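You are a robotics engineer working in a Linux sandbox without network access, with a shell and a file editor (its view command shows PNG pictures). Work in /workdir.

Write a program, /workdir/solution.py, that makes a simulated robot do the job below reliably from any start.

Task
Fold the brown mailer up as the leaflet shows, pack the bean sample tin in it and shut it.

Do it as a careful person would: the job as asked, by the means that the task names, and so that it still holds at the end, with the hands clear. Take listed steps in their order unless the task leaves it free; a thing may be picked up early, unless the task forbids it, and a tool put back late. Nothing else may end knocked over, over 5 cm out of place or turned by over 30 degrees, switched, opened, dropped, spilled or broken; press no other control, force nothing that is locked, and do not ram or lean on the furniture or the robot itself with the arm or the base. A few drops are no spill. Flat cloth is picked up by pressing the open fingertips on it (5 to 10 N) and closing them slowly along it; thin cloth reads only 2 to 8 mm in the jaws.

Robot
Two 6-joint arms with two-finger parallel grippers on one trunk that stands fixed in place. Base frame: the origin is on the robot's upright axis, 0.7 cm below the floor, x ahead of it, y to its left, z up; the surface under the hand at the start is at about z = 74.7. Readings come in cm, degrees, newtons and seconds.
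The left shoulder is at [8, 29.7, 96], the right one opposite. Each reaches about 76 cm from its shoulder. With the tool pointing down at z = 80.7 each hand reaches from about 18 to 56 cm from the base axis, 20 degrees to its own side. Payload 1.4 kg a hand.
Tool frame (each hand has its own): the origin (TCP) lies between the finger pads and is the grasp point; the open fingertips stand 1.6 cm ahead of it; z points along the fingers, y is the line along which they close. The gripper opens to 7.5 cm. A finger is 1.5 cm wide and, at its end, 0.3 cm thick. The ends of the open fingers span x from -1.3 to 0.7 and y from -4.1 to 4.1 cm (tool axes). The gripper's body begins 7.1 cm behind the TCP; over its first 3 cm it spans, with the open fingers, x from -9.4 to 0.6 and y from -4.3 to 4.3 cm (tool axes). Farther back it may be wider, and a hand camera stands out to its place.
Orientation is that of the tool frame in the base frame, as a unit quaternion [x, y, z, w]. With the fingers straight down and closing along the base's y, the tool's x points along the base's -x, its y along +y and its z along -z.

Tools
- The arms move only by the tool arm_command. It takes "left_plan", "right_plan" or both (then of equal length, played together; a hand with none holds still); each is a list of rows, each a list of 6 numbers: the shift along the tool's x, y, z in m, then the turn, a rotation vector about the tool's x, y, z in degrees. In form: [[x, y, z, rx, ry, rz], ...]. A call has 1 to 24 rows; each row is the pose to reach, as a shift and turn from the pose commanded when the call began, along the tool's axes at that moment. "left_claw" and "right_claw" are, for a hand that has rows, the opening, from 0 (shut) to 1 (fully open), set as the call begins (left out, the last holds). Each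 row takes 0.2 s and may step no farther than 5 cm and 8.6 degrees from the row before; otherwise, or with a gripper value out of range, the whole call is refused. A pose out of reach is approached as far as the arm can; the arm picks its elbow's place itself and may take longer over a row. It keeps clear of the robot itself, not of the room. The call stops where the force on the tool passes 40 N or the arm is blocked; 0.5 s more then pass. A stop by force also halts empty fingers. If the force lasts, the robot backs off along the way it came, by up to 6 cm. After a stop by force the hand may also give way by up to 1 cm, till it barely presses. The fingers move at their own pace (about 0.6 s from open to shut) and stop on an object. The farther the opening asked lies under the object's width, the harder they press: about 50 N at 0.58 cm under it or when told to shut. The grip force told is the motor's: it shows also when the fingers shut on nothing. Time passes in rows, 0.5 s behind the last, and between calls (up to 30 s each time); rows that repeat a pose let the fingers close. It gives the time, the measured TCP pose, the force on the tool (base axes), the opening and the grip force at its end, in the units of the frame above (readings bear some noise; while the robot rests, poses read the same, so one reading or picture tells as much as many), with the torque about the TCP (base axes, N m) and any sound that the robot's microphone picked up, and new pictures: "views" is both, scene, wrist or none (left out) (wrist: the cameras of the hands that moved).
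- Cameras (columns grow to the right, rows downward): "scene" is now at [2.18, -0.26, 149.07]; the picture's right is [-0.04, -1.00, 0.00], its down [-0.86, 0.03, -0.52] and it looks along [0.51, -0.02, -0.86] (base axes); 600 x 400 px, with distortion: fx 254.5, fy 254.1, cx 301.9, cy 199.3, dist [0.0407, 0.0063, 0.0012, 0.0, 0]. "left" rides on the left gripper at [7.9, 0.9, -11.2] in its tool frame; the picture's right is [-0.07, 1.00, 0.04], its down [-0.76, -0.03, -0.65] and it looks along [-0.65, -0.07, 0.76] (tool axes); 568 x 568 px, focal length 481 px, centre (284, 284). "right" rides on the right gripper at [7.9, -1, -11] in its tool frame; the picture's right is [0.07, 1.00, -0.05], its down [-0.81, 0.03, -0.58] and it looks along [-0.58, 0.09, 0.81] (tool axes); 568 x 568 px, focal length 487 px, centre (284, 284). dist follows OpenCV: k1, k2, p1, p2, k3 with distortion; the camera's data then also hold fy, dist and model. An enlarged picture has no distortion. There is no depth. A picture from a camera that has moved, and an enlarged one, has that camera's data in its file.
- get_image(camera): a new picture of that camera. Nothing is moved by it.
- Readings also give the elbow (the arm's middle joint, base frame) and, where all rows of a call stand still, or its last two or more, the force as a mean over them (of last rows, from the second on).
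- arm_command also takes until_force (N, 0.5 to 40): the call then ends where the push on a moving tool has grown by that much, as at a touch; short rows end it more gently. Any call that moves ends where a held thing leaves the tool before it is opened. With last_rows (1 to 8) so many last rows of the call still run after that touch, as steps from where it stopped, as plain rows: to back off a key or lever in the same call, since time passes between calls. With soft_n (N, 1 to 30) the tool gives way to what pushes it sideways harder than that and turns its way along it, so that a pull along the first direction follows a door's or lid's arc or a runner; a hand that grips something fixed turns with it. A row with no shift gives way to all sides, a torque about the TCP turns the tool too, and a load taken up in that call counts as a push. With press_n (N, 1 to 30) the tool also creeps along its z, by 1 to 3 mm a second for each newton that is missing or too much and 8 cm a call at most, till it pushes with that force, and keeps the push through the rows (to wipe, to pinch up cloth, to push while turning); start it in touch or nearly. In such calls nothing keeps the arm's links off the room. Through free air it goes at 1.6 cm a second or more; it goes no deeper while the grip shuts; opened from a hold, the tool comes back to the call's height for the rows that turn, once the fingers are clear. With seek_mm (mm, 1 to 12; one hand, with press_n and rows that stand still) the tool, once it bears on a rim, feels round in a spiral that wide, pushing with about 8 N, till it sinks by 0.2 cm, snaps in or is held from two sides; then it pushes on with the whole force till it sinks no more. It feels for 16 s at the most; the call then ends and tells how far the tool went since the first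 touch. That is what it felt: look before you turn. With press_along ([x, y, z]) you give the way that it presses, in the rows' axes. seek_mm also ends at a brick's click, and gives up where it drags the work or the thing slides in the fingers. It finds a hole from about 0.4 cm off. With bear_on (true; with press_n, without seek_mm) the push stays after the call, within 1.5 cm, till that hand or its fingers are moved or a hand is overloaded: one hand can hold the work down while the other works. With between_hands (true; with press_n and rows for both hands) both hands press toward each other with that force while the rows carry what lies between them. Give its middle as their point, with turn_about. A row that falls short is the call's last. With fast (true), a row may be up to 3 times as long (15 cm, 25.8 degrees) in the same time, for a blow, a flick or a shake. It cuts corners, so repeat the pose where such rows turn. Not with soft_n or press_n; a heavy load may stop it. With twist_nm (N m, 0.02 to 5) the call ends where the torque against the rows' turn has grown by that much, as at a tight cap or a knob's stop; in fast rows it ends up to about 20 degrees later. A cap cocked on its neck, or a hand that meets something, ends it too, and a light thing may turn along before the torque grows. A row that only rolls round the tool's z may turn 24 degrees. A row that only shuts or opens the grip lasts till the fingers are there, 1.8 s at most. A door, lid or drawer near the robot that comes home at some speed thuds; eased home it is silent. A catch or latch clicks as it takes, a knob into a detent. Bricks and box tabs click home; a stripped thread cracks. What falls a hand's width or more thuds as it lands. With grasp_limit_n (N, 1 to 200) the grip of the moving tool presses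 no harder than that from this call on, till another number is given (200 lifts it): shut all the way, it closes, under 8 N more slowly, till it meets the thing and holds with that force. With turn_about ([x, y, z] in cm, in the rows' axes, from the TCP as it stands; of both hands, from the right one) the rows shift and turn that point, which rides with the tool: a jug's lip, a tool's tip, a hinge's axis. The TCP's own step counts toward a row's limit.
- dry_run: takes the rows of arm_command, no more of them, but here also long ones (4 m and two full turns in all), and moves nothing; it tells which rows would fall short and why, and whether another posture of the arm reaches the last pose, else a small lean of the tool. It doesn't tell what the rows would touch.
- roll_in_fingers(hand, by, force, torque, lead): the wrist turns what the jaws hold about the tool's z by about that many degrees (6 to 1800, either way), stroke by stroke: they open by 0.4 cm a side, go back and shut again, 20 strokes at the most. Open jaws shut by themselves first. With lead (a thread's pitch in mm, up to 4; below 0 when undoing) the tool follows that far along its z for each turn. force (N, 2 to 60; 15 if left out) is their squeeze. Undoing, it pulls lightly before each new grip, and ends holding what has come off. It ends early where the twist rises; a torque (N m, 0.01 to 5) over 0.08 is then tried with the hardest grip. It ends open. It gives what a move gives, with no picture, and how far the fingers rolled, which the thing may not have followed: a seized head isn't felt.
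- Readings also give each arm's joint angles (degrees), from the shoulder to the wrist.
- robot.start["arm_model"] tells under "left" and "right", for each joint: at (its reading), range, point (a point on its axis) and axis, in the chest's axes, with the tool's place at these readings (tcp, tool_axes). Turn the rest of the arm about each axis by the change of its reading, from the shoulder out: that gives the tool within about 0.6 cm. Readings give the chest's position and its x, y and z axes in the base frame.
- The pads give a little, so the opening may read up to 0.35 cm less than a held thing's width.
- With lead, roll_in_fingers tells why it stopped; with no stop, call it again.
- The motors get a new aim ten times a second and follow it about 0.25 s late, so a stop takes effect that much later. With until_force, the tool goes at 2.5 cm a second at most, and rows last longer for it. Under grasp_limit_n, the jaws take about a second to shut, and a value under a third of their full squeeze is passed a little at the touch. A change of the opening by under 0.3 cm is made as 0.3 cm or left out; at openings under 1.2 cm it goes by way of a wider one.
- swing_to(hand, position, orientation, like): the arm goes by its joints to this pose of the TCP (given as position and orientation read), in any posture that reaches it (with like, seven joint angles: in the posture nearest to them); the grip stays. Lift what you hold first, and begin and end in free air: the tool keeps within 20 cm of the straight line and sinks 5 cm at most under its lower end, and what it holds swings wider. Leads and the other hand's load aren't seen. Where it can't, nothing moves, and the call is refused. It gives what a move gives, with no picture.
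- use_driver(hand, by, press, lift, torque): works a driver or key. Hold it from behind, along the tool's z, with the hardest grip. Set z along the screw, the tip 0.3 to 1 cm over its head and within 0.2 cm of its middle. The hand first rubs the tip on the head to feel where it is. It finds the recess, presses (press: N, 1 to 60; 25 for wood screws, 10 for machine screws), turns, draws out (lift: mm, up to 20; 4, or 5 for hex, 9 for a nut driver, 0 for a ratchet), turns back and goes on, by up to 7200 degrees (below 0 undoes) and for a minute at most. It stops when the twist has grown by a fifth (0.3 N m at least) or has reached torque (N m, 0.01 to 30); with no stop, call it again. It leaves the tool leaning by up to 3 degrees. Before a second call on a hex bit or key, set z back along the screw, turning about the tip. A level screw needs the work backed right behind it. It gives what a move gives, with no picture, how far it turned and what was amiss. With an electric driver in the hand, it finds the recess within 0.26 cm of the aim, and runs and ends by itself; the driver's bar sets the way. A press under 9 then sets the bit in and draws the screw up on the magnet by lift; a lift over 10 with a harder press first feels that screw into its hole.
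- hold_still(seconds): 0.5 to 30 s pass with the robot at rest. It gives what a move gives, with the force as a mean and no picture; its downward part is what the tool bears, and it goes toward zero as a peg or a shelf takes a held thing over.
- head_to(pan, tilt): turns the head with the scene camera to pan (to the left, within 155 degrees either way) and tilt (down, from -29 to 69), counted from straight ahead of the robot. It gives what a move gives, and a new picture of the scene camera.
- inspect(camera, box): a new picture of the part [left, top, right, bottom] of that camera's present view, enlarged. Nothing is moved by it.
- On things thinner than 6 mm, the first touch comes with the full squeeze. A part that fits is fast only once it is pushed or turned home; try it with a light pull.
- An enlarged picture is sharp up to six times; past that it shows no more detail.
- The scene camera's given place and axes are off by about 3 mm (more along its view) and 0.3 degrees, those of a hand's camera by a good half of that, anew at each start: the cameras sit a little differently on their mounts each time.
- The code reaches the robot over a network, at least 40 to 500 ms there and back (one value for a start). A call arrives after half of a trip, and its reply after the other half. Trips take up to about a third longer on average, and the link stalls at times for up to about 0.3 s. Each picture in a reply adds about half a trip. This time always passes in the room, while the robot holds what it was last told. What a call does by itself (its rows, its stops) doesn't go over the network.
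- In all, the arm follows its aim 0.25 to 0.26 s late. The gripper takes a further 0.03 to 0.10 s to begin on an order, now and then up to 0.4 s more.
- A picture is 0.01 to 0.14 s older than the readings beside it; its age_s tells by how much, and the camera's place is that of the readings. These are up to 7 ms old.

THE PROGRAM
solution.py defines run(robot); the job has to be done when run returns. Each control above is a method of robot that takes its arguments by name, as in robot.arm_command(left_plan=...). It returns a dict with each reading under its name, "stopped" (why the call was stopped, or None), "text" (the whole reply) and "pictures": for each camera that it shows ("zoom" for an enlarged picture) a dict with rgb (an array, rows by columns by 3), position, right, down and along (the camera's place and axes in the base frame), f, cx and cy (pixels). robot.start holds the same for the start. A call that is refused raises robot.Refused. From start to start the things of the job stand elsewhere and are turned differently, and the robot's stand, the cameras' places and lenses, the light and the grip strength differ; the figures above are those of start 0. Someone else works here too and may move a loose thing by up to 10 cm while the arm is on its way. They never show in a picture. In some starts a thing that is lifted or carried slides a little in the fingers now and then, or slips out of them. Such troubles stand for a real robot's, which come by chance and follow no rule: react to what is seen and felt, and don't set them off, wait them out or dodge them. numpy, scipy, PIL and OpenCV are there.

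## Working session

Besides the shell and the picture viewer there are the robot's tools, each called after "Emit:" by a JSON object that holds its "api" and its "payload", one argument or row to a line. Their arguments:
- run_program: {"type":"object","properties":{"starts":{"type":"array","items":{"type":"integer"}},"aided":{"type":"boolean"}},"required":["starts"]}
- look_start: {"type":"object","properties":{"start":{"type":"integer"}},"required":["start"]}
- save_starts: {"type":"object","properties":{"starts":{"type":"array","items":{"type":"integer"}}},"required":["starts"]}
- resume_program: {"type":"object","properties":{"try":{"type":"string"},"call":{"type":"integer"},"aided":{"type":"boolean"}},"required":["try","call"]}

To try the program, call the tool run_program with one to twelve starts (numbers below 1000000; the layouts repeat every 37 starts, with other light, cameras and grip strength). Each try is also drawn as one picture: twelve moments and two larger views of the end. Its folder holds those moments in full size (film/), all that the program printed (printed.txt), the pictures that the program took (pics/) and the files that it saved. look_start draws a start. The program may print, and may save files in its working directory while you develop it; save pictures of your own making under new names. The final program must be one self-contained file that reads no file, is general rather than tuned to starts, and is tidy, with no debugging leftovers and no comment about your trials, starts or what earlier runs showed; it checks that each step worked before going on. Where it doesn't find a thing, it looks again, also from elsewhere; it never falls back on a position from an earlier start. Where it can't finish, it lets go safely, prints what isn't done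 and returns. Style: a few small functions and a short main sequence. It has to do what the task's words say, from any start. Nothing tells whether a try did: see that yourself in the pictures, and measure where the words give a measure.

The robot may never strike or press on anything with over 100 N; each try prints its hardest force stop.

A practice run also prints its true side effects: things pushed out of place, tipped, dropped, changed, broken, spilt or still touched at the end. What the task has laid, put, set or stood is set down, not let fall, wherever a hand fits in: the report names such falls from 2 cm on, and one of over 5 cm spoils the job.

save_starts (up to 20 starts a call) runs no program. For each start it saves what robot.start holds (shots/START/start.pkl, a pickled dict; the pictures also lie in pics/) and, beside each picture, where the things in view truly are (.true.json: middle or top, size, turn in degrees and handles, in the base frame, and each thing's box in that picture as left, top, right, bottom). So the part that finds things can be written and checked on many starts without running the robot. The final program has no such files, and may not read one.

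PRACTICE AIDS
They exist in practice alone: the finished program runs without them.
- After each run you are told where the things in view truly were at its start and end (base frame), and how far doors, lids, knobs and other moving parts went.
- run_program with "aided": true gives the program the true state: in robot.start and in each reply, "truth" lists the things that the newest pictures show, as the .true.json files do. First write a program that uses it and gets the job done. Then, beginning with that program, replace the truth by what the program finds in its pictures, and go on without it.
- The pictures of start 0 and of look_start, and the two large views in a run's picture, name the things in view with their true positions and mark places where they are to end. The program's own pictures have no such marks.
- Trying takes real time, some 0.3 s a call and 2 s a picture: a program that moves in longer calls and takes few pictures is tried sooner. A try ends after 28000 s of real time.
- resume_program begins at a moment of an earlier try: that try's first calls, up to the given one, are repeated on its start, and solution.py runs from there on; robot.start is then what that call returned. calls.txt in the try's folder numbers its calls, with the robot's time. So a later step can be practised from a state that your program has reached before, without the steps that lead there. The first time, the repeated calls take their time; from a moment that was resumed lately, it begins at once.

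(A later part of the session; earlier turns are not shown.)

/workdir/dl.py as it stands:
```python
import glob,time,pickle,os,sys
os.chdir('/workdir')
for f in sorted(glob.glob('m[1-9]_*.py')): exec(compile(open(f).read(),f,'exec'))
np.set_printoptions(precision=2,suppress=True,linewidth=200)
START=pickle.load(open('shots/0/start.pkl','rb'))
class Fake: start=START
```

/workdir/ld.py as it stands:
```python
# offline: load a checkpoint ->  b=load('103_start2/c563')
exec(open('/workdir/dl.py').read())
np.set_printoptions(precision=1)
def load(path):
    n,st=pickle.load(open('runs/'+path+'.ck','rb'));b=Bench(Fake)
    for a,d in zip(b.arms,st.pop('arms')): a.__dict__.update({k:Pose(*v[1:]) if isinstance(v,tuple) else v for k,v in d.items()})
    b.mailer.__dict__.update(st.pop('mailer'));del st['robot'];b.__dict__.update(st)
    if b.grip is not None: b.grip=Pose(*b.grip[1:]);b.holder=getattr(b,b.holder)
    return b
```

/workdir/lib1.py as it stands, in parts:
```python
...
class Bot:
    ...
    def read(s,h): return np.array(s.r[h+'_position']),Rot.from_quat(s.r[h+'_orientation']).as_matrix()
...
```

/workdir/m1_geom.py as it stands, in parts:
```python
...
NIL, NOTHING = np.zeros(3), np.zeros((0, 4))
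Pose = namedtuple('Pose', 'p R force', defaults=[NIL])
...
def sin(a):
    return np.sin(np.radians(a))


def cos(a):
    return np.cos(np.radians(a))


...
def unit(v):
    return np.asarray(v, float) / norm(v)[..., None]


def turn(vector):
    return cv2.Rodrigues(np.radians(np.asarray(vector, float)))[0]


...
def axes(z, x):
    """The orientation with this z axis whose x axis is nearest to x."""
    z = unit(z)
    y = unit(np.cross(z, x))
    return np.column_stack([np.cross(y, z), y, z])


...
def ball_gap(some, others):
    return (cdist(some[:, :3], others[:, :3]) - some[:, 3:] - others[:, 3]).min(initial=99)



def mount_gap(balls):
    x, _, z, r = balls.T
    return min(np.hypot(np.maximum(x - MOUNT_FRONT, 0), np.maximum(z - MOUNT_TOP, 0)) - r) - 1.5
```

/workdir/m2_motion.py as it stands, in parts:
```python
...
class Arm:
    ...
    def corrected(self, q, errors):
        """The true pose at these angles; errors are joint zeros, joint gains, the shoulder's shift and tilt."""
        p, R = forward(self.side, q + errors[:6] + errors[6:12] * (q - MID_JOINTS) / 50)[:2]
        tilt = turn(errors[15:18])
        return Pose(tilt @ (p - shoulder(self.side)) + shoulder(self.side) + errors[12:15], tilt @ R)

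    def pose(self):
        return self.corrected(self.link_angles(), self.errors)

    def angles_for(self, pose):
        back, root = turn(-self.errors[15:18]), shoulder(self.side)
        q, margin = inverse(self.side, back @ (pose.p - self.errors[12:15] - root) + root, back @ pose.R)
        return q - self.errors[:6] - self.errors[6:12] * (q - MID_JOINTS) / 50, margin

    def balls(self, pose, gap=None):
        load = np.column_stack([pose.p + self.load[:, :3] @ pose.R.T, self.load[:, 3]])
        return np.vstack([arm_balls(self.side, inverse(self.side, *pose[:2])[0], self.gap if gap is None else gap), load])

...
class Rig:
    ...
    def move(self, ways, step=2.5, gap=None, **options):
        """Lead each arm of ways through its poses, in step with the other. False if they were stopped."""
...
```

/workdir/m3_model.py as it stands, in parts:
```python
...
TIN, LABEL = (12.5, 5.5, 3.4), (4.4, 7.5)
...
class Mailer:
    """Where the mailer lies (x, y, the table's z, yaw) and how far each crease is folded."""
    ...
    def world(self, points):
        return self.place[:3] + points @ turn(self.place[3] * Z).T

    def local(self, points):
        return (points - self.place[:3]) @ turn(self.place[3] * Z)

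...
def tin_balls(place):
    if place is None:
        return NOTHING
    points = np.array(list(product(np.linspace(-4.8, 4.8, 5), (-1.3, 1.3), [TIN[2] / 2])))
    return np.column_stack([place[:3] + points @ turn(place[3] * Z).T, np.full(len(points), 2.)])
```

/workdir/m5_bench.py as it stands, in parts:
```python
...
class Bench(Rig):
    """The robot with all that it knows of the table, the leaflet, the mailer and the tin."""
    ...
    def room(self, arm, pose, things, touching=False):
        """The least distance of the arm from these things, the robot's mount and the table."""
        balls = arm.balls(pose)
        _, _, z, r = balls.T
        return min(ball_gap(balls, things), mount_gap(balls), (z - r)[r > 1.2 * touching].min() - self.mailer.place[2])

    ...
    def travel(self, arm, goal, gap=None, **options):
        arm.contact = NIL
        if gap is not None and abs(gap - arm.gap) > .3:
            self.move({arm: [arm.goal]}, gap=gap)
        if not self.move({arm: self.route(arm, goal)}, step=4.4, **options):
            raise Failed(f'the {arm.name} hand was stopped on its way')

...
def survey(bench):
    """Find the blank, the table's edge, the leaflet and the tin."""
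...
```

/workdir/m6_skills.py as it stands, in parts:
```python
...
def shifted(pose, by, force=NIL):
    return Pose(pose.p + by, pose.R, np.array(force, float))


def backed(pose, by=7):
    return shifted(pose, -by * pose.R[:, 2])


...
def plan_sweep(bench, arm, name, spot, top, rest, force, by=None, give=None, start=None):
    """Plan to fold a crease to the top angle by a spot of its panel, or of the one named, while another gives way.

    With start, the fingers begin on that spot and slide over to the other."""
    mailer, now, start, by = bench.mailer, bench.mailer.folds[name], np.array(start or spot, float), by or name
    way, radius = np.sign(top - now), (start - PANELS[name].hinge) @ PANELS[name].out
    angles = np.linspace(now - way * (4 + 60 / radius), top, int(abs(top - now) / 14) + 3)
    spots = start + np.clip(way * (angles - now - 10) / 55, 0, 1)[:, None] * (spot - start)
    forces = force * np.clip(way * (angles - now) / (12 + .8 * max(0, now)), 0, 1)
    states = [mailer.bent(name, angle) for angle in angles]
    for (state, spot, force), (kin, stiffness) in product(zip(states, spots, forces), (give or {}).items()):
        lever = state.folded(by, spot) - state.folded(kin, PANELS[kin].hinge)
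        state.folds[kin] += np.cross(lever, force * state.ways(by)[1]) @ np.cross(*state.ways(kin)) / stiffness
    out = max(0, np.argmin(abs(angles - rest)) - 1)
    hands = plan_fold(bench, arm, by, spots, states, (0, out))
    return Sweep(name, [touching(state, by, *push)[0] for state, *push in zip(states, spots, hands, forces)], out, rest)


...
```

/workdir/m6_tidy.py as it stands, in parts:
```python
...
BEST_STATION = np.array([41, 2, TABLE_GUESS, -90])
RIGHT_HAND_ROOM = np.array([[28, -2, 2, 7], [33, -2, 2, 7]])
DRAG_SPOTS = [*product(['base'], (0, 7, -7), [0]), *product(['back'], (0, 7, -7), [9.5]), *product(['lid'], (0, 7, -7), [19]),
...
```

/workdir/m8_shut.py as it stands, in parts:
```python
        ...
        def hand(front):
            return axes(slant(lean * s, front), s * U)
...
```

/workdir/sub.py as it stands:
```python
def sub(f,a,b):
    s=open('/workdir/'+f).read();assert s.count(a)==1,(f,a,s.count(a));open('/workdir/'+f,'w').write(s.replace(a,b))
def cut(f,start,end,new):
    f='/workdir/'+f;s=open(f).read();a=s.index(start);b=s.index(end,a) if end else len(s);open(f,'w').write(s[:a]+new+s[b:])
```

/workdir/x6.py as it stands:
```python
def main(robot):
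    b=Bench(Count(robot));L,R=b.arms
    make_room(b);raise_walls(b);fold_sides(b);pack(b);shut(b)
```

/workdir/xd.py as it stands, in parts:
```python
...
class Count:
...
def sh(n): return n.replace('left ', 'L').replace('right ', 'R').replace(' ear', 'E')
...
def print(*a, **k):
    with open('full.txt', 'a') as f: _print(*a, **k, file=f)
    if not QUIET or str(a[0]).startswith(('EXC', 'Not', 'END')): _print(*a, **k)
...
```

```bash
cd /workdir && cat > t9.py <<'E'
exec(open('ld.py').read())
for path in ['110_start1/c295','110_start2/c276','110_start9/c310','110_start14/c314']:
    b=load(path); arm=b.right; m=b.mailer
    print(path, m.place, m.folds['back'], m.folds['lid'], 'tin', m.local(b.tin[:3]))
    for tin in (b.tin, None):
      for start in (12.5,22,0),(12.5,19,0),(12.5,17,0),(13.5,20,0):
        keep=b.tin; b.tin=tin
        try: p=plan_sweep(b,arm,'back',(4,21,0),142,72,2.4,'lid',{'lid':2.5},start); h=m.hand(p.way[0]); hb=m.hand(backed(p.way[0])); print('     ',start,p.way[0].p,arm.angles_for(h),arm.angles_for(hb)[1], b.room(arm,h,tin_balls(keep),True),b.room(arm,hb,tin_balls(keep),True))
        except Failed as e: print(e)
        b.tin=keep
E
python t9.py | cut -c1-130
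```

```text
110_start1/c295 [ 42.4   7.8  73.3 -87.7] 28.5 -0.3999999999999968 tin [24.5 16.7 -0. ]
  plan lid [16.4  3.8  2.3  3.   1.6  1.   0.4  0.4  0.3  0.3  0.3] [(75, 15, -60), (75, 0, -40), (45, 0, -40)]
the right hand has no room at the lid
  plan lid [15.3  6.5  4.3  3.2  1.8  1.1  0.4  0.4  0.3  0.3  0.3] [(60, 15, -60), (75, 0, -40), (45, 0, -40)]
the right hand has no room at the lid
  plan lid [16.6  9.   6.   5.1  1.9  1.2  0.4  0.4  0.3  0.3  0.3] [(60, 45, -80), (75, 0, -40), (45, 0, -40)]
the right hand has no room at the lid
  plan lid [11.6  3.2  2.2  3.1  1.8  1.   0.4  0.4  0.3  0.3  0.3] [(60, 15, -60), (75, 0, -40), (45, 0, -40)]
      (13.5, 20, 0) [13.5 20.   2.5] (array([ 8. , 79.2, 44.8, 16.5, 34.8, 20.6]), np.float64(10.260266769294972)) 17.913207481940
  plan lid [7.6 2.4 1.9 2.5 1.6 1.  0.4 0.4 0.3 0.3 0.3] [(60, 30, -40), (75, 0, -40), (45, 0, -40)]
      (12.5, 22, 0) [12.5 22.3  2. ] (array([  9. ,  74.7,  66.2, -18.1,  45.4,  62.8]), np.float64(27.665399792115757)) 41.094081
  plan lid [6.7 2.9 2.  3.2 1.8 1.1 0.4 0.4 0.3 0.3 0.3] [(60, 15, -60), (75, 0, -40), (45, 0, -40)]
      (12.5, 19, 0) [12.5 19.3  1.5] (array([ 9.1, 78.2, 49.6, 11.5, 35.5, 22.1]), np.float64(13.459560045932975)) 22.274541127236
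  plan lid [6.2 3.2 2.  3.2 1.9 1.2 0.4 0.4 0.3 0.3 0.3] [(60, 30, -40), (75, 0, -40), (45, 0, -40)]
      (12.5, 17, 0) [12.5 17.   1.7] (array([  9.8,  66. ,  87.9, -31.5,  46.1,  63.5]), np.float64(46.125970280261)) 41.305582734
  plan lid [4.2 1.4 2.  2.7 1.8 1.  0.4 0.4 0.3 0.3 0.3] [(60, 15, -40), (75, 0, -40), (45, 0, -40)]
      (13.5, 20, 0) [13.5 19.8  3. ] (array([ 7.2, 80. , 44.9, 16.5, 34.3, 39.5]), np.float64(10.354138342195682)) 17.703771992971
110_start2/c276 [ 41.3   9.3  74.5 -90.3] 29.0 0.0 tin [21.2 22.9  0.1]
  plan lid [15.1  4.2  2.3  1.6  1.3  0.9  0.4  0.4  0.3  0.3  0.3] [(60, 15, -60), (75, 0, -40), (45, 0, -40)]
the right hand has no room at the lid
  plan lid [14.2  6.7  3.9  2.1  1.4  1.   0.4  0.4  0.3  0.3  0.3] [(60, 45, -60), (75, 0, -40), (45, 0, -40)]
      (12.5, 19, 0) [12.5 19.3  1.6] (array([ 16.1,  64. ,  98.9, -53. ,  65.9,  63.3]), np.float64(37.38187325485269)) 30.0273330
  plan lid [8.5 5.8 4.3 2.4 1.5 1.1 0.4 0.4 0.3 0.3 0.3] [(60, 45, -80), (75, 0, -40), (45, 0, -40)]
      (12.5, 17, 0) [12.5 17.1  1.5] (array([ 17.9,  59.8, 105.5, -55.7,  67.5,  44. ]), np.float64(34.74022193199363)) 27.8938740
  plan lid [12.8  4.1  2.5  2.5  1.4  0.9  0.4  0.4  0.3  0.3  0.3] [(60, 15, -40), (75, 0, -40), (45, 0, -40)]
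      (13.5, 20, 0) [13.5 19.8  3.1] (array([ 9.7, 73.5, 57.6,  6.4, 37.6, 41. ]), np.float64(19.95078709583545)) 29.7280342442476
  plan lid [4.7 2.1 1.8 1.6 1.3 0.9 0.4 0.4 0.3 0.3 0.3] [(60, 15, -60), (75, 0, -40), (45, 0, -40)]
      (12.5, 22, 0) [12.5 22.   3. ] (array([11.1, 79.6, 42.1, 14.4, 38.5, 22.7]), np.float64(8.826546923478169)) 19.3708148999920
  plan lid [5.4 2.6 2.  2.1 1.4 1.  0.4 0.4 0.3 0.3 0.3] [(60, 15, -60), (75, 0, -40), (45, 0, -40)]
      (12.5, 19, 0) [12.5 19.2  1.7] (array([11.7, 72.7, 60.2,  2.8, 38.9, 23.4]), np.float64(22.191721426612006)) 33.437697252472
  plan lid [6.  3.  2.  1.9 1.5 1.1 0.4 0.4 0.3 0.3 0.3] [(60, 30, -40), (75, 0, -40), (45, 0, -40)]
      (12.5, 17, 0) [12.5 17.   1.8] (array([ 13. ,  63.3,  93. , -35.6,  50.8,  63.3]), np.float64(49.80475662640223)) 45.0125712
  plan lid [2.4 1.3 1.8 1.6 1.4 0.9 0.4 0.4 0.3 0.3 0.3] [(60, 15, -40), (75, 0, -40), (45, 0, -40)]
      (13.5, 20, 0) [13.5 19.8  3.1] (array([ 9.7, 73.5, 57.6,  6.4, 37.6, 41. ]), np.float64(19.95078709583545)) 29.7280342442476
110_start9/c310 [ 41.2   1.8  73.6 -88. ] 29.5 0.0 tin [24.2 14.6 -0.1]
  plan lid [16.5  5.2  2.9  2.9  2.1  0.9  0.4  0.4  0.3  0.3  0.3] [(60, 30, -80), (75, 0, -40), (45, 0, -40)]
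the right hand has no room at the lid
  plan lid [18.2  7.6  4.8  3.1  2.2  1.   0.4  0.4  0.3  0.3  0.3] [(60, 15, -60), (75, 0, -40), (45, 0, -40)]
the right hand has no room at the lid
  plan lid [14.3  7.5  5.8  3.8  2.4  1.1  0.4  0.4  0.3  0.3  0.3] [(45, 45, -60), (75, 0, -40), (45, 0, -40)]
      (12.5, 17, 0) [12.5 17.5  0.6] (array([  9.6,  59.9, 101.1, -36.5,  67.3,  51.9]), np.float64(49.74789186253398)) 46.3492021
  plan lid [12.4  5.   2.6  2.7  2.3  0.9  0.4  0.4  0.3  0.3  0.3] [(45, 30, -40), (75, 0, -40), (45, 0, -40)]
      (13.5, 20, 0) [13.5 20.3  1.7] (array([ 5.7, 66.4, 72.1,  1.3, 55.5, 42.5]), np.float64(34.18966777147087)) 49.6700710469618
  plan lid [6.8 2.5 2.2 2.9 2.1 0.9 0.4 0.4 0.3 0.3 0.3] [(75, 30, -60), (75, 0, -40), (45, 0, -40)]
      (12.5, 22, 0) [12.5 21.8  3.5] (array([  2.5,  78. ,  68.3, -31.7,  34.7,  53.2]), np.float64(30.107344239568476)) 26.012986
  plan lid [6.7 2.5 2.  3.1 2.2 1.  0.4 0.4 0.3 0.3 0.3] [(60, 15, -60), (75, 0, -40), (45, 0, -40)]
      (12.5, 19, 0) [12.5 19.2  1.8] (array([ 4.1, 80.2, 44.6, 24.9, 35. , 12. ]), np.float64(10.335089218266234)) 15.133762322896
  plan lid [5.8 2.8 2.  3.1 2.4 1.1 0.4 0.4 0.3 0.3 0.3] [(60, 30, -40), (75, 0, -40), (45, 0, -40)]
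      (12.5, 17, 0) [12.5 17.   1.9] (array([  4. ,  66.4,  86.8, -22.6,  43.9,  55.8]), np.float64(41.172148503019095)) 36.271528
  plan lid [4.  1.4 2.  2.7 2.3 0.9 0.4 0.4 0.3 0.3 0.3] [(45, 30, -40), (75, 0, -40), (45, 0, -40)]
      (13.5, 20, 0) [13.5 20.3  1.7] (array([ 5.7, 66.4, 72.1,  1.3, 55.5, 42.5]), np.float64(34.18966777147087)) 49.6700710469618
110_start14/c314 [ 41.6   3.   74.6 -90.5] 28.0 -0.5 tin [20.6 24.  -0. ]
  plan lid [18.4  5.2  3.   3.1  2.   1.   0.4  0.4  0.3  0.3  0.3] [(75, 15, -80), (75, 0, -40), (45, 0, -40)]
the right hand has no room at the lid
  plan lid [12.4  8.8  5.7  3.4  2.1  1.1  0.4  0.4  0.3  0.3  0.3] [(60, 45, -60), (75, 0, -40), (45, 0, -40)]
      (12.5, 19, 0) [12.5 19.3  1.3] (array([  6.2,  63.5,  99.1, -46.2,  56.1,  66.4]), np.float64(39.73844090746431)) 34.4151851
  plan lid [9.  6.1 4.3 4.2 2.3 1.2 0.4 0.4 0.3 0.3 0.3] [(60, 45, -80), (75, 0, -40), (45, 0, -40)]
      (12.5, 17, 0) [12.5 17.2  1.3] (array([  7.6,  59.1, 106.3, -49.3,  57.5,  47. ]), np.float64(36.7153654286879)) 31.94344910
  plan lid [11.6  4.9  2.5  2.8  2.1  1.   0.4  0.4  0.3  0.3  0.3] [(60, 30, -20), (75, 0, -40), (45, 0, -40)]
      (13.5, 20, 0) [13.5 20.   2.3] (array([  1.6,  67.8,  81.9, -18.8,  40.7,  82.2]), np.float64(39.49660479597934)) 37.0300738
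  plan lid [7.9 2.6 1.9 2.5 2.  1.  0.4 0.4 0.3 0.3 0.3] [(60, 30, -40), (75, 0, -40), (45, 0, -40)]
      (12.5, 22, 0) [12.5 22.3  1.8] (array([  3. ,  71.6,  70.3, -12.1,  41.8,  63.4]), np.float64(32.05697899739434)) 38.3843688
  plan lid [6.4 2.7 2.  3.3 2.1 1.1 0.4 0.4 0.3 0.3 0.3] [(60, 15, -60), (75, 0, -40), (45, 0, -40)]
      (12.5, 19, 0) [12.5 19.3  1.4] (array([ 3.2, 75.1, 53.4, 19.4, 32.5, 21.1]), np.float64(16.416026983367615)) 22.397739811118
  plan lid [6.4 3.4 2.  3.2 2.3 1.2 0.4 0.4 0.3 0.3 0.3] [(60, 30, -40), (75, 0, -40), (45, 0, -40)]
      (12.5, 17, 0) [12.5 17.1  1.6] (array([  3.5,  63.1,  91.2, -24.7,  42.2,  63.9]), np.float64(43.24897176961054)) 38.2652707
  plan lid [4.  1.4 2.  2.8 2.1 1.  0.4 0.4 0.3 0.3 0.3] [(60, 15, -40), (75, 0, -40), (45, 0, -40)]
      (13.5, 20, 0) [13.5 19.8  2.8] (array([ 1.3, 77.2, 48.1, 24.8, 31.5, 38.3]), np.float64(12.563478934704229)) 17.044040491600
```

```bash
cd /workdir && grep -n "wing" m3_model.py | head; cat > e.py <<'E'
from sub import *
sub('m6_skills.py','(4 + 60 / radius)','(1.5 + 70 / radius)')
E
python e.py; ./mk x6.py; cat > t9.py <<'E'
import sys
exec(open('ld.py').read())
out=[]
def print(*a): out.append(a)
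b=load(sys.argv[1]); arm=b.right; m=b.mailer; m.folds['back']=28
for v in (30,26,22,18,14,10):
    row=''
    for u in (20,24,28):
        b.tin[:3]=m.world(np.array([u,v,0.]))
        try: plan_sweep(b,arm,'back',(4,21,0),62,40,2.4,'lid',{'lid':2.5},(13,21,0))
        except Failed: pass
        row+=' %5.1f'%out[-1][2].max()
    sys.stdout.write('%d %s\n'%(v,row))
E
python t9.py 110_start14/c314 > o1.txt & python t9.py 110_start1/c295 > o2.txt; wait; paste o1.txt o2.txt
```

```text
33:            'wing': ('lid', 9.7, [(9.7, 13.2), (10.6, 13.36), (11.5, 13.85), (12.4, 14.62), (13.3, 15.72),
30    7.0   7.0   4.7	30    4.6   4.8   6.1
26    9.0  10.3   4.7	26    8.1   9.9   7.0
22   14.1  12.7   6.7	22   11.0  12.1  11.4
18   15.8  13.4   7.2	18   15.8  12.2  10.7
14   12.9  13.0   7.5	14   11.1  10.1   7.4
10    6.6   6.9   6.0	10    8.4   8.7   5.2
```

```bash
cd /workdir && sed -n 33,35p m3_model.py; cat > e.py <<'E'
from sub import *
sub('m6_tidy.py','[[28, -2, 2, 7], [33, -2, 2, 7]]','[[28, -2, 2, 7], [33, -2, 2, 7], [22, 19, 2, 4.5]]')
sub('m7_steps.py','(12.5, 22, 0)','(12.8, 21, 0)')
E
python e.py; ./mk x6.py; for s in 12 18 3 11 13 15 5 7; do echo "== $s"; grep -c . runs/110_start$s/full.txt;  grep '>>\|Trying\|ARMS\|LIMIT\|SWING\|UNSTICK\|cycle\|While' runs/110_start$s/full.txt | grep -v 'heard' | cut -c1-140; done
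```

```text
            'wing': ('lid', 9.7, [(9.7, 13.2), (10.6, 13.36), (11.5, 13.85), (12.4, 14.62), (13.3, 15.72),
                                  (14.2, 17.1), (15.05, 18.7), (15.05, 23.35), (9.7, 25.25)])}.items():
            table[side + name] = (parent, crease, s * U, [(s * u, v) for u, v in corners])
== 12
360
   477 cycle 1.09 91.2 89.3 90.3 69.0 109.5 clicks 0
   479 cycle 1.13 91.2 89.3 90.1 69.3 109.3 clicks 0
  >> the left forearm leant on something, up to 5 N
  >> the left forearm leant on something, up to 11 N
  >> stopped in row 5 (left hand): the arm was blocked; the commanded pose is now the measured one
   481 cycle 0.90 89.4 89.9 90.3 74.5 105.7 clicks 0
   483 cycle 1.09 89.7 90.2 90.4 91.9 87.4 clicks 2
  >> the left forearm leant on something, up to 6 N
  >> the left forearm leant on something, up to 8 N
  >> the left forearm leant on something, up to 7 N
  >> the left forearm leant on something, up to 6 N
  SWING left [-1.9 -0.2  0.2  0.3 -0.7 -2. ]
  SWING right [-1.8 -0.9 -0.9  1.5 -2.4 -1. ]
   569 cycle 1.05 89.6 90.0 90.2 91.8 87.5 clicks 4
  LIMIT right [ 14.3  37.4 140.  -88.   32.2 -87.9]
== 18
354
  >> the left forearm leant on something, up to 4 N
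  >> the left forearm leant on something, up to 4 N
  >> the left forearm leant on something, up to 4 N
  >> the left forearm leant on something, up to 4 N
  >> the left forearm leant on something, up to 8 N
  >> the left forearm leant on something, up to 6 N
   500 cycle 1.03 91.0 88.2 90.2 91.2 88.4 clicks 2
  >> the left forearm leant on something, up to 10 N
  >> the left forearm leant on something, up to 9 N
  >> the left forearm leant on something, up to 8 N
  >> the left forearm leant on something, up to 7 N
   565 cycle 1.03 89.9 88.6 90.4 90.7 88.8 clicks 4
== 3
335
   446 cycle 0.99 91.2 87.3 89.9 90.8 89.0 clicks 2
   510 cycle 1.02 89.9 88.8 90.4 91.9 87.7 clicks 4
== 11
344
   505 cycle 1.04 91.2 87.4 90.1 90.2 89.1 clicks 2
   571 cycle 1.04 90.0 88.8 90.1 91.2 88.2 clicks 4
  LIMIT right [ 13.9  37.4 136.1 -87.5  29.5 -91.2]
== 13
348
   481 cycle 1.07 91.2 86.4 90.0 69.3 109.3 clicks 0
   483 cycle 1.07 91.2 86.5 90.2 69.4 109.4 clicks 0
   486 cycle 0.97 91.1 88.4 90.3 90.1 90.3 clicks 2
  >> the left forearm leant on something, up to 8 N
  >> the left forearm leant on something, up to 7 N
  >> the left forearm leant on something, up to 7 N
  >> the left forearm leant on something, up to 6 N
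   552 cycle 1.05 89.9 88.7 90.1 90.6 88.7 clicks 4
  LIMIT left [ 12.7  33.4 144.4 -88.   36.8 -91.6]
== 15
342
   477 cycle 1.06 91.2 87.6 90.0 90.3 89.7 clicks 2
   540 cycle 1.12 89.9 88.2 90.4 92.8 87.6 clicks 4
  >> stopped in row 7 (right hand): the held thing left the tool; the commanded pose is now the measured one
  SWING right [-0.3 -0.5  0.7  1.8  0.8  1. ]
  SWING left [-1.9 -0.3 -1.   1.3 -1.  -1.6]
== 5
343
   482 cycle 1.07 91.2 87.0 90.0 69.4 109.1 clicks 0
   484 cycle 1.15 91.2 87.0 90.2 69.5 109.2 clicks 0
   487 cycle 1.00 91.2 88.9 90.4 90.7 89.7 clicks 2
   553 cycle 1.05 89.8 88.9 90.0 91.1 88.2 clicks 4
== 7
361
Trying to raise the front and back wall: could not fold the back
   516 cycle 1.05 91.2 87.4 90.1 90.1 89.2 clicks 2
   580 cycle 1.03 89.9 88.9 90.2 91.4 88.1 clicks 4
```

```bash
cd /workdir && grep -B2 -A1 "leant" runs/110_start18/full.txt | cut -c1-150; echo; grep -B2 -A1 "leant" runs/110_start13/full.txt | cut -c1-150; grep -h "leant" runs/*/full.txt | sed 's/, up.*//' | sort | uniq -c; grep -c leant runs/*/full.txt | grep -v ':0' | tr '\n' ' '; sed -n 60,148p m1_geom.py
```

```text
   449 notch l tip [-5.5 -0.5  3.9] err [-0.1 -0.3 -0.5] m18 
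   452 alone l tip [-5.2 -0.5  4.2] err [ 0.2 -0.3 -0.2] m18 back=89 LfrontE=96 
  >> the left forearm leant on something, up to 4 N
  LOOK 13 moved [-0.1  0.  -0.4]  | vision 855 [ 0.1 -0.   0.1] RbackE 99/90 LfrontE 91/96
  plan lid [0.3 0.1 0.  0. ] [(30, 60, -120), (30, 60, -120), (30, 60, -120), (30, 60, -120)]
  >> the left forearm leant on something, up to 4 N
  >> the left forearm leant on something, up to 4 N
  >> the left forearm leant on something, up to 4 N
   460 ~ x[0.2 0.2 0. ] r tip [ 0.8  6.6 17.9] err [-0.2 -0.2 -0.1] m60 LbackE=96 
--
   496 push r tip [ 8.1 -1.   3.1] err [-1.1 -0.5 -0.4] m70 back=88 Rinner=54 LfrontE=99 
   497 around r tip [8.9 1.4 1.5] err [-0.9 -1.1 -0.3] m52 front=91 Rtop=93 
  >> the left forearm leant on something, up to 8 N
   498 shut 0.87 r tip [10.4  1.9  1.8] err [-0.1 -0.6 -0. ] m51 Rtop=73 Rinner=107 RfrontE=90 
  >> the left forearm leant on something, up to 6 N
  >> heard: click, click
   500 cycle 1.03 91.0 88.2 90.2 91.2 88.4 clicks 2
  >> the left forearm leant on something, up to 10 N
  >> the left forearm leant on something, up to 9 N
  >> the left forearm leant on something, up to 8 N
   504 off 3.00 91.0 88.2 89.6 91.3 88.1 clicks 2
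  >> the left forearm leant on something, up to 7 N
  LOOK 15 moved [0.  0.1 0. ] Rtop=91 Rinner=88 LbackE=94 LfrontE=93  | vision 928 [-0.   0.1 -0. ] 

  >> heard: click, click
   486 cycle 0.97 91.1 88.4 90.3 90.1 90.3 clicks 2
  >> the left forearm leant on something, up to 8 N
  >> the left forearm leant on something, up to 7 N
  >> the left forearm leant on something, up to 7 N
   490 off 2.96 91.2 88.4 89.6 90.7 88.7 clicks 2
  >> the left forearm leant on something, up to 6 N
  LOOK 14 moved [-0.   0.1  1.1] Rtop=91 Rinner=89 LbackE=94 LfrontE=91  | vision 919 [ 0.   0.1 -0.3] 
     91   >> the left forearm leant on something
      1   short 1.28  >> the left forearm leant on something
      1   short 1.30  >> the left forearm leant on something
      1   short 1.34  >> the left forearm leant on something
      1   short 1.50  >> the left forearm leant on something
      1   short 1.60  >> the left forearm leant on something
      1   short 1.64  >> the left forearm leant on something
runs/069_start13/full.txt:6 runs/069_start2/full.txt:4 runs/075_start13/full.txt:4 runs/091_start13/full.txt:2 runs/097_start8/full.txt:2 runs/098_start0/full.txt:7 runs/098_start3/full.txt:3 runs/098_start4/full.txt:7 runs/103_start2/full.txt:1 runs/107_start6/full.txt:29 runs/107_start8/full.txt:5 runs/109_start18/full.txt:7 runs/110_start12/full.txt:6 runs/110_start13/full.txt:4 runs/110_start18/full.txt:10     z = unit(z)
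    y = unit(np.cross(z, x))
    return np.column_stack([np.cross(y, z), y, z])


def between(a, b, count):
    """So many even steps from pose a to pose b, without a itself."""
    swing = turn_of(a.R.T @ b.R)
    return [Pose(a.p + k * (b.p - a.p), a.R @ turn(k * swing), a.force + k * (b.force - a.force))
            for k in np.arange(1, count + 1) / count]


def step_count(a, b, shift, angle):
    return int(max(norm(b.p - a.p) / shift, norm(turn_of(a.R.T @ b.R)) / angle, norm(b.force - a.force) / 4)) + 1


# ---------------------------------------------------------------- the arms

UPPER_ARM, FOREARM, WRIST, ELBOW_BEND = 26.4, 25.22, 7.39, 14.1
TOOL = np.array([4.4, 0, 18.4])
TCP_TO_TIP = 1.6
MOUNT_FRONT, MOUNT_TOP, MOUNT_SHADOW = 15.5, 89.3, 22
JOINT_LOW = np.array([-148, -88, 2, -88, 2, -118])
JOINT_HIGH = np.array([173, 118, 175, 88, 178, 118])


def shoulder(side):
    return np.array([6, 30 * side, 96.])


def inverse(side, p, R):
    """Joint angles for a pose, and how far they are from the nearest limit."""
    d = p - R @ TOOL - shoulder(side)
    heading = atan(d[1], d[0])
    out, across, _ = turn(heading * Z).T
    pitch = atan(R[:, 2] @ out, R[2, 2]) % 360
    yaw = np.degrees(np.arcsin(np.clip(R[:, 2] @ across, -1, 1)))
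    r, h = d @ out - 2 - WRIST * sin(pitch), d[2] - WRIST * cos(pitch)
    fold = (r * r + h * h - UPPER_ARM ** 2 - FOREARM ** 2) / (2 * UPPER_ARM * FOREARM)
    elbow = np.degrees(np.arccos(np.clip(fold, -1, cos(14))))
    lift = atan(r, h) - atan(FOREARM * sin(elbow), UPPER_ARM + FOREARM * cos(elbow))
    x = cos(pitch) * out - sin(pitch) * Z
    q = np.array([-side * heading, lift, elbow + ELBOW_BEND, pitch - lift - elbow - ELBOW_BEND,
                  90 + side * yaw, side * atan(x @ R[:, 1], x @ R[:, 0])])
    return q, min(*(q - JOINT_LOW), *(JOINT_HIGH - q), 5 * (UPPER_ARM + FOREARM - np.hypot(r, h)), 5 * (d @ out - 8))


def forward(side, q):
    """Position and orientation at these joint angles, with the joints' places and axes."""
    out, across, _ = turn(-side * q[0] * Z).T
    pitch = q[1:4].sum()
    slopes = np.array([90, q[1], q[1] + q[2] - ELBOW_BEND, pitch, pitch + 90])[:, None]
    links = sin(slopes) * out + cos(slopes) * Z
    places = shoulder(side) + np.cumsum([NIL, *links[:4] * [[2], [UPPER_ARM], [FOREARM], [WRIST]], NIL], 0)
    R = np.column_stack([links[4], across, links[3]]) @ turn(side * (90 - q[4]) * U) @ turn(-side * q[5] * Z)
    return (places[-1] + R @ TOOL, R, places,
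            np.array([-side * Z, across, across, across, -side * links[4], -side * R[:, 2]]))


def hand_balls(gap):
    """Balls (x, y, z, radius) that make up a gripper and its camera, in the hand's axes."""
    finger = [(0, .15, .5, .5), (0, .3, 1.5, .6), (-1.3, .3, 1.5, .6), *((x, .45, 3, .75) for x in (-.1, -1.5, -2.8)),
              *((x, 1, 5, 1.1) for x in (-.5, -2.5, -4.6)), *((x, 1.4, 7, 1.5) for x in (-.8, -3.2, -5.6, -8))]
    return np.array([(x, s * (gap / 2 + y), -back, r) for s in (1, -1) for x, y, back, r in finger]
                    + [(x, y, -9.1, 1.9) for x in (-1, -4.4, -7.8) for y in (-3, 0, 3)]
                    + [(-4.4, 0, -back, 3.1) for back in (12, 15, 18.4)]
                    + [(1, 0, -13.5, 1.3), (4, 0, -13.5, 1.3), (7.9, 0, -12.7, 2.5)])


SHUT_HAND = hand_balls(0)


def arm_balls(side, q, gap):
    p, R, places, spins = forward(side, q)
    hand = SHUT_HAND.copy()
    hand[:26, 1] += np.sign(hand[:26, 1]) * gap / 2
    hand[:, :3] = p + hand[:, :3] @ R.T
    limb = [*np.linspace(places[2], places[3], 6), places[4] + 5.5 * side * spins[4]]
    return np.vstack([hand, np.column_stack([limb, [6.5, 5, 4.5, 4.5, 4.5, 4.5, 3.8]])])


def ball_gap(some, others):
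    return (cdist(some[:, :3], others[:, :3]) - some[:, 3:] - others[:, 3]).min(initial=99)



def mount_gap(balls):
    x, _, z, r = balls.T
    return min(np.hypot(np.maximum(x - MOUNT_FRONT, 0), np.maximum(z - MOUNT_TOP, 0)) - r) - 1.5
```

```bash
cd /workdir && for r in 069_start13 069_start2 075_start13 091_start13 097_start8 098_start0 103_start2; do echo "== $r"; awk '/^##/{a=$0} /leant/{print a " | " substr(p,1,90) " | " substr($0,index($0,"up to")); exit} {p=$0}' runs/$r/full.txt; done; grep -n -i "lean\|leant" runs/110_start18/*.txt | grep -v full.txt | head; ls runs/110_start18 | grep -v '\.ck'; cat > t9.py <<'E'
exec(open('ld.py').read())
import glob
for r in '110_start18','110_start13','110_start12','110_start3','110_start11':
  for f in sorted(glob.glob('runs/%s/c4*.ck'%r)):
    b=load(f[5:-3])
    if b.held=='ears':
        a=b.left;B=a.balls(a.pose()); m=b.mailer
        print(f,a.q, 'tip',m.local(a.pose().p),'fence %.1f mount %.1f right %.1f table %.1f'%(ball_gap(B,b.fence),mount_gap(B),ball_gap(B,b.right.balls(b.right.pose())),min(B[:,2]-B[:,3])-m.place[2]), {sh(n):round(ball_gap(B[26:],m.balls([n])),1) for n in ('left wing','lid','back','front','left back ear','left front ear')})
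        break
E
python t9.py
```

```text
== 069_start13
## 557 fold the back 1432s |    562 ~ x[ 0.1 -0.1  0.2] r tip [ 7.4  8.9 21.4] err [-0.1  0.1 -0.1] m44 back=79  | up to 4 N
== 069_start2
## 426 fold the back 1032s |    435 ~ x[ 0.2 -3.   0.4] r tip [ 7.5  4.3 21.1] err [ 0.   1.4 -0. ] m49 back=90  | up to 5 N
== 075_start13
## 408 roll 652s |    418 over r tip [12.9 -1.6  6.8] err [1.1 0.4 0.2] m36 MOVED [0.1 0.1 0.7 0.1] tilt 4  | up to 11 N
== 091_start13
## 451 shut 28s |    467 off r tip [13.7 -1.7  6.2] err [ 3.3 -1.2 -1.7] m38 MOVED [-2.4 -3.6  2.5 -5. ] til | up to 8 N
== 097_start8
## 452 hold the front 1440s |   plan left back ear [15.7  2.8  2.2  0.9  0.6  0.4  0.3  0.2  0.1  0.2  0.2  0.1  0.5  2. | up to 12 N
== 098_start0
## 439 roll 1405s |    465 down r tip [10.8 -0.9  6.6] err [ 1.5 -0.4  3.1] m69 Router=64 Rtop=56 Rinner=60 Rb | up to 7 N
== 103_start2
## 563 hold the side 1758s |   LOOK 16 moved [ 0.2  0.1 -0.8]  | vision [ 0.1 -0.1  0. ]  | up to 10 N
calls.txt
film
film.png
full.txt
log.pkl
pics
printed.txt
shots.pkl
solution.pyTraceback (most recent call last):
  File "/workdir/t9.py", line 8, in <module>
    print(f,a.q, 'tip',m.local(a.pose().p),'fence %.1f mount %.1f right %.1f table %.1f'%(ball_gap(B,b.fence),mount_gap(B),ball_gap(B,b.right.balls(b.right.pose())),min(B[:,2]-B[:,3])-m.place[2]), {sh(n):round(ball_gap(B[26:],m.balls([n])),1) for n in ('left wing','lid','back','front','left back ear','left front ear')})
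                                                                                                                                                                                                      ^^
NameError: name 'sh' is not defined
```

```bash
cd /workdir && sed -i 's/{sh(n):round(\(.*\),1) for n/{n:round(float(\1),1) for n/' t9.py; python t9.py; sed -n '452,453p;498,505p' runs/110_start18/calls.txt | cut -c1-120; ls runs/110_start18/film; ls runs/110_start18/pics | grep -v json | tr '\n' ' ' | cut -c1-2000 | tail -c 700
```

```text
runs/110_start18/c467.ck [ 12.2  37.3 118.3   9.7  54.6 100.9] tip [-5.  -0.5  4.3] fence 20.0 mount 17.8 right 41.3 table 3.5 {'left wing': 0.9, 'lid': 3.2, 'back': 3.7, 'front': 3.0, 'left back ear': 2.8, 'left front ear': 2.5}
runs/110_start13/c450.ck [ 17.9  34.5 121.    3.7  57.9 103.4] tip [-5.  -0.5  4.3] fence 23.1 mount 17.5 right 41.0 table 3.7 {'left wing': 1.1, 'lid': 3.3, 'back': 3.8, 'front': 3.0, 'left back ear': 2.9, 'left front ear': 2.6}
runs/110_start12/c444.ck [ 14.2  41.8 110.8  14.1  56.3 102.6] tip [-5.  -0.2  4.4] fence 23.7 mount 17.9 right 42.0 table 3.6 {'left wing': 0.5, 'lid': 2.9, 'back': 3.5, 'front': 3.1, 'left back ear': 2.9, 'left front ear': 2.5}
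runs/110_start3/c415.ck [ 17.2  35.8 116.9  11.6  59.8 104.6] tip [-4.8 -0.2  4.4] fence 24.1 mount 17.8 right 41.2 table 3.7 {'left wing': 0.8, 'lid': 3.1, 'back': 3.6, 'front': 3.1, 'left back ear': 2.8, 'left front ear': 2.6}
runs/110_start11/c473.ck [ 14.1  38.9 113.9  14.9  56.3 100. ] tip [-4.9 -0.2  4.4] fence 26.5 mount 18.3 right 42.3 table 3.5 {'left wing': 0.6, 'lid': 3.0, 'back': 3.5, 'front': 3.1, 'left back ear': 2.8, 'left front ear': 2.4}
452 1200.2 s arm_command
453 1205.8 s arm_command
498 1314.9 s arm_command
499 1317.2 s arm_command
500 1319.6 s arm_command
501 1321.5 s arm_command
502 1323.7 s arm_command
503 1324.8 s arm_command
504 1327.0 s arm_command
505 1329.7 s arm_command
00_0s.png
01_52s.png
02_135s.png
03_199s.png
04_293s.png
05_530s.png
06_657s.png
07_929s.png
08_1146s.png
09_1414s.png
10_1815s.png
11_1882s.png
t.png 181_left.png 185_left.png 190_left.png 193_left.png 196_scene.png 197_zoom.png 201_right.png 204_right.png 209_right.png 212_right.png 215_right.png 219_right.png 223_right.png 227_right.png 230_right.png 235_right.png 238_right.png 241_scene.png 242_zoom.png 269_zoom.png 292_zoom.png 322_zoom.png 350_zoom.png 357_zoom.png 378_zoom.png 400_zoom.png 416_zoom.png 423_zoom.png 441_zoom.png 448_zoom.png 469_zoom.png 487_zoom.png 506_zoom.png 518_zoom.png 563_zoom.png 570_zoom.png 585_zoom.png 632_zoom.png 633_scene.png 634_zoom.png 638_right.png 650_zoom.png 651_scene.png 652_zoom.png 680_zoom.png 709_zoom.png 713_zoom.png 727_zoom.png 742_zoom.png 763_zoom.png 773_zoom.png 774_scene.png 
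```

View /workdir/runs/110_start18/pics/518_zoom.png

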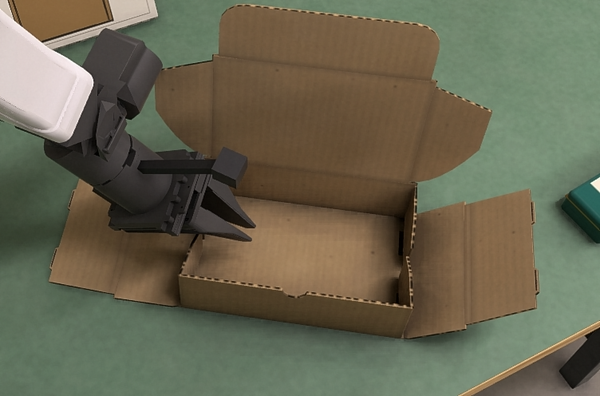

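```bash
cd /workdir && cat > t9.py <<'E'
exec(open('ld.py').read())
import glob
for r in ['110_start%d'%s for s in (18,13,12,3,11,5,7,15)]+['107_start%d'%s for s in (6,8,0,4)]:
  for f in sorted(glob.glob('runs/%s/c[45]*.ck'%r)):
    b=load(f[5:-3])
    if b.held=='ears':
        a=b.left;B=a.balls(a.pose()); m=b.mailer; W=m.balls(['left wing'])
        G=(cdist(B[:,:3],W[:,:3])-B[:,3:]-W[:,3]).min(1); o=np.argsort(G)[:3]
        print(r,o,G[o],m.local(B[o[0],:3]),'wrist',m.local(B[-1,:3]),G[-1].round(1),m.local(B[-2,:3]),'elbow',m.local(B[-7,:3]),'wing %.0f lid %.0f back %.0f'%(b.tf['left wing'],b.tf['lid'],b.tf['back']))
        break
print(m.local(W[:,:3]).min(0),m.local(W[:,:3]).max(0))
E
python t9.py
```

```text
110_start18 [47 29 32] [0.9 2.2 2.8] [-18.    4.6  17.9] wrist [-18.    4.6  17.9] 0.9 [-20.   -2.4  23.6] elbow [-24.4 -18.1  42.8] wing 1 lid -8 back 89
110_start13 [47 29 32] [1.1 2.3 2.8] [-17.5   4.2  18.4] wrist [-17.5   4.2  18.4] 1.1 [-20.   -2.9  23.8] elbow [-25.6 -18.3  43. ] wing -1 lid -7 back 88
110_start12 [47 29 32] [0.5 1.8 2.5] [-17.9   4.7  18.1] wrist [-17.9   4.7  18.1] 0.5 [-20.   -2.3  23.7] elbow [-24.7 -17.9  42.9] wing -1 lid -9 back 90
110_start3 [47 29 32] [0.8 2.1 2.5] [-17.6   4.5  18.3] wrist [-17.6   4.5  18.3] 0.8 [-19.9  -2.6  23.8] elbow [-24.9 -18.5  42.6] wing -1 lid -8 back 88
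110_start11 [47 29 32] [0.6 1.9 2.5] [-18.1   4.8  17.9] wrist [-18.1   4.8  17.9] 0.6 [-19.9  -2.1  23.7] elbow [-24.2 -18.7  42.2] wing 0 lid -8 back 89
110_start5 [47 29 32] [0.7 2.  2.5] [-17.8   4.5  18.2] wrist [-17.8   4.5  18.2] 0.7 [-19.6  -2.4  23.9] elbow [-23.8 -18.7  42.8] wing 0 lid -8 back 89
110_start7 [47 29 32] [1.  2.1 2.8] [-18.3   4.5  18.3] wrist [-18.3   4.5  18.3] 1.0 [-20.2  -2.5  23.9] elbow [-24.9 -19.   42.4] wing -1 lid -8 back 89
110_start15 [47 29 26] [0.9 2.2 3. ] [-18.3   4.7  17.5] wrist [-18.3   4.7  17.5] 0.9 [-20.2  -2.2  23.3] elbow [-24.9 -18.5  41.9] wing 1 lid -8 back 88
107_start6 [47 32 29] [0.7 1.7 1.8] [-17.7   4.2  18.1] wrist [-17.7   4.2  18.1] 0.7 [-19.9  -3.2  23.1] elbow [-24.3 -18.1  43. ] wing 1 lid -8 back 90
107_start8 [47 29 32] [1.8 2.5 2.5] [-18.1   3.9  18.2] wrist [-18.1   3.9  18.2] 1.8 [-20.5  -3.4  23.2] elbow [-25.2 -17.9  43.3] wing -0 lid -8 back 87
107_start0 [47 29 32] [1.1 1.8 2.1] [-18.8   4.5  18. ] wrist [-18.8   4.5  18. ] 1.1 [-20.3  -2.6  23.5] elbow [-23.7 -19.4  42.1] wing 0 lid -8 back 89
107_start4 [47 29 32] [1.8 2.3 2.4] [-18.5   3.8  18.6] wrist [-18.5   3.8  18.6] 1.8 [-20.5  -3.5  23.8] elbow [-24.8 -19.1  43.2] wing 0 lid -8 back 88
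[-15.    6.8   6.7] [-9.7  8.5 18.6]
```

```bash
cd /workdir && cat > x9.py <<'E'
QUIET=False
def main(robot):
    b=Bench(Count(robot));L,R=b.arms
    survey(b)
    for q in ([12,25,100,9.7,54.6,101],[12,25,100,9.7,48,112],[12,25,100,25,45,95],[12,25,100,0,60,108]):
        b.travel(L,L.corrected(np.array(q,float),L.errors),1.2); print('free',L.q)
    t=Mailer(b.tin); print(b.tin)
    ds=[turn((b.tin[3]+a)*Z)@U for a in (0,90,180,270)]; k=int(np.argmin([d[1] for d in ds])); d=ds[k]
    edge=b.tin[:3]+TIN[2]*Z+d*TIN[k%2]/2
    R=axes(sin(31)*d-cos(31)*Z,d)
    for s in (3.5,5,6.5,8,10):
        c=s*unit([-1,0,-.9]); L.contact=c
        P=Pose(edge-R@c,R)
        b.travel(L,shifted(P,4*Z)); L.contact=c
        b.move({L:[P,shifted(P,NIL,-12*Z),shifted(P,NIL,-12*Z)]},1.); print('press',s,L.pose().p-P.p,L.pose().p[2]-b.tin[2],L.q,b.reply['left_ft_force'])
        b.move({L:[P,shifted(P,4*Z)]},1.)
E
./mk x9.py
```

```text
(no output)
```

Emit:
{"api": "run_program", "payload": {
  "starts": [14],
  "aided": true
}}

```text
start 14: the program ran to its end; ended at 37 s after 16 calls; force stops 0; side effects: none; picture: runs/111_start14/film.png
truly, at the start (base frame, cm): brown mailer middle [33.2, 5.3, 74.8], turned -52.0 degrees; bean sample tin middle [58.8, -2.2, 76.4], turned 129.0 degrees; brown mailer inside top [33.5, 5.5, 75.0], turned -52.0 degrees; brown mailer right front ear middle [33.7, -11.3, 74.8], turned to -0.0 degrees (shut 90.0, open 0.0); brown mailer left back ear middle [32.6, 21.8, 74.8], turned to 0.0 degrees (shut 90.0, open 0.0); brown mailer left lid wing middle [41.3, 26.8, 74.8], turned to 0.0 degrees (shut 90.0, open 0.0); brown mailer left outer wall middle [24.6, 16.4, 74.8], turned to 0.0 degrees (shut 90.0, open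 0.0); brown mailer right outer wall middle [41.7, -5.8, 74.8], turned to 0.0 degrees (shut 90.0, open 0.0); brown mailer front wall middle [25.4, -0.7, 74.8], turned to 0.0 degrees (shut 90.0, open 0.0); brown mailer left wall top middle [22.5, 19.1, 74.8], turned to 0.0 degrees (shut 90.0, open 0.0); brown mailer back wall middle [40.9, 11.2, 74.8], turned to -0.0 degrees (shut 90.0, open 0.0); brown mailer right wall top middle [43.8, -8.6, 74.8], turned to 0.0 degrees (shut 90.0, open 0.0); brown mailer left inner wall middle [20.4, 21.8, 74.8], turned to 0.0 degrees (shut 90.0, open 0.0); brown mailer right inner wall middle [45.9, -11.3, 74.8], turned to 0.0 degrees (shut 90.0, open 0.0); brown mailer lid middle [48.6, 17.1, 74.8], turned to -0.0 degrees (shut 90.0, open 0.0); brown mailer left front ear middle [17.3, 10.0, 74.8], turned to -0.0 degrees (shut 90.0, open 0.0)
truly, at the end (base frame, cm): brown mailer middle [33.2, 5.3, 74.8], turned -52.0 degrees; bean sample tin middle [58.8, -2.2, 76.4], turned 129.0 degrees; brown mailer inside top [33.5, 5.5, 75.0], turned -52.0 degrees; brown mailer right lid wing middle [56.0, 7.7, 74.8], turned to 0.0 degrees (shut 90.0, open 0.0); brown mailer right back ear middle [49.0, 0.5, 74.8], turned to 0.0 degrees (shut 90.0, open 0.0); brown mailer lid middle [48.6, 17.1, 74.8], turned to -0.0 degrees (shut 90.0, open 0.0); brown mailer tuck flap middle [55.9, 22.8, 74.8], turned to -0.0 degrees (shut 90.0, open 0.0); brown mailer back wall middle [40.9, 11.2, 74.8], turned to -0.0 degrees (shut 90.0, open 0.0); brown mailer right outer wall middle [41.7, -5.8, 74.8], turned to 0.0 degrees (shut 90.0, open 0.0); brown mailer right wall top middle [43.8, -8.6, 74.8], turned to 0.0 degrees (shut 90.0, open 0.0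); brown mailer right inner wall middle [45.9, -11.3, 74.8], turned to 0.0 degrees (shut 90.0, open 0.0); brown mailer left lid wing middle [41.3, 26.8, 74.8], turned to 0.0 degrees (shut 90.0, open 0.0); brown mailer left back ear middle [32.6, 21.8, 74.8], turned to 0.0 degrees (shut 90.0, open 0.0); brown mailer left outer wall middle [24.6, 16.4, 74.8], turned to 0.0 degrees (shut 90.0, open 0.0); leaflet middle [63.4, 46.1, 87.9], turned -29.0 degrees; brown mailer left wall top middle [22.5, 19.1, 74.8], turned to 0.0 degrees (shut 90.0, open 0.0)
truly, parts that move: brown mailer right front ear turns from 90 (shut) to 0 (open) degrees: -0 at the start, -0 to -0 on the way, -0 at the end; brown mailer left back ear turns from 90 (shut) to 0 (open) degrees: 0 at the start, 0 to 0 on the way, 0 at the end; brown mailer left lid wing turns from 90 (shut) to 0 (open) degrees: 0 at the start, 0 to 0 on the way, 0 at the end; brown mailer left outer wall turns from 90 (shut) to 0 (open) degrees: 0 at the start, 0 to 0 on the way, 0 at the end; brown mailer right outer wall turns from 90 (shut) to 0 (open) degrees: 0 at the start, 0 to 0 on the way, 0 at the end; brown mailer front wall turns from 90 (shut) to 0 (open) degrees: 0 at the start, 0 to 0 on the way, 0 at the end; brown mailer left wall top turns from 90 (shut) to 0 (open) degrees: 0 at the start, 0 to 0 on the way, 0 at the end; brown mailer back wall turns from 90 (shut) to 0 (open) degrees: -0 at the start, -0 to -0 on the way, -0 at the end
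free [ 12.2  25.2  99.7  10.4  54.6 101.3]
free [ 12.   24.9 100.1  10.   48.4 112.3]
free [ 11.9  25.1 100.   24.8  44.7  94.8]
free [ 12.   25.  100.2  -0.1  60.  108.5]
[ 59.3  -2.2  74.6 128.7]
EXC Failed('the left hand finds no free way') [('main', 2104), ('travel', 825), ('route', 819)]
END 23s
```

```bash
cd /workdir && cat > x9.py <<'E'
QUIET=False
def main(robot):
    b=Bench(Count(robot))
    survey(b)
    ds=[turn((b.tin[3]+a)*Z)@U for a in (0,90,180,270)]
    def at(k,s):
        d=ds[k]; edge=b.tin[:3]+TIN[2]*Z+d*TIN[k%2]/2; R=axes(sin(31)*d-cos(31)*Z,d); c=s*unit([-1,0,-.9])
        return Pose(edge-R@c,R),c
    L,k=max(product(b.arms,range(4)),key=lambda o:min(o[0].angles_for(at(o[1],s)[0])[1] for s in (3.5,10)))
    print(L.name,k,L.angles_for(at(k,5)[0]))
    for s in (3.5,5,6.5,8,10):
        P,c=at(k,s)
        b.travel(L,shifted(P,4*Z),1.2); L.contact=c
        b.move({L:[P,shifted(P,NIL,-12*Z),shifted(P,NIL,-12*Z)]},1.); print('press',s,L.pose().p-P.p,L.pose().p[2]-b.tin[2],L.q,b.reply[L.name+'_ft_force'])
        b.move({L:[P,shifted(P,4*Z)]},1.)
E
./mk x9.py
```

```text
(no output)
```

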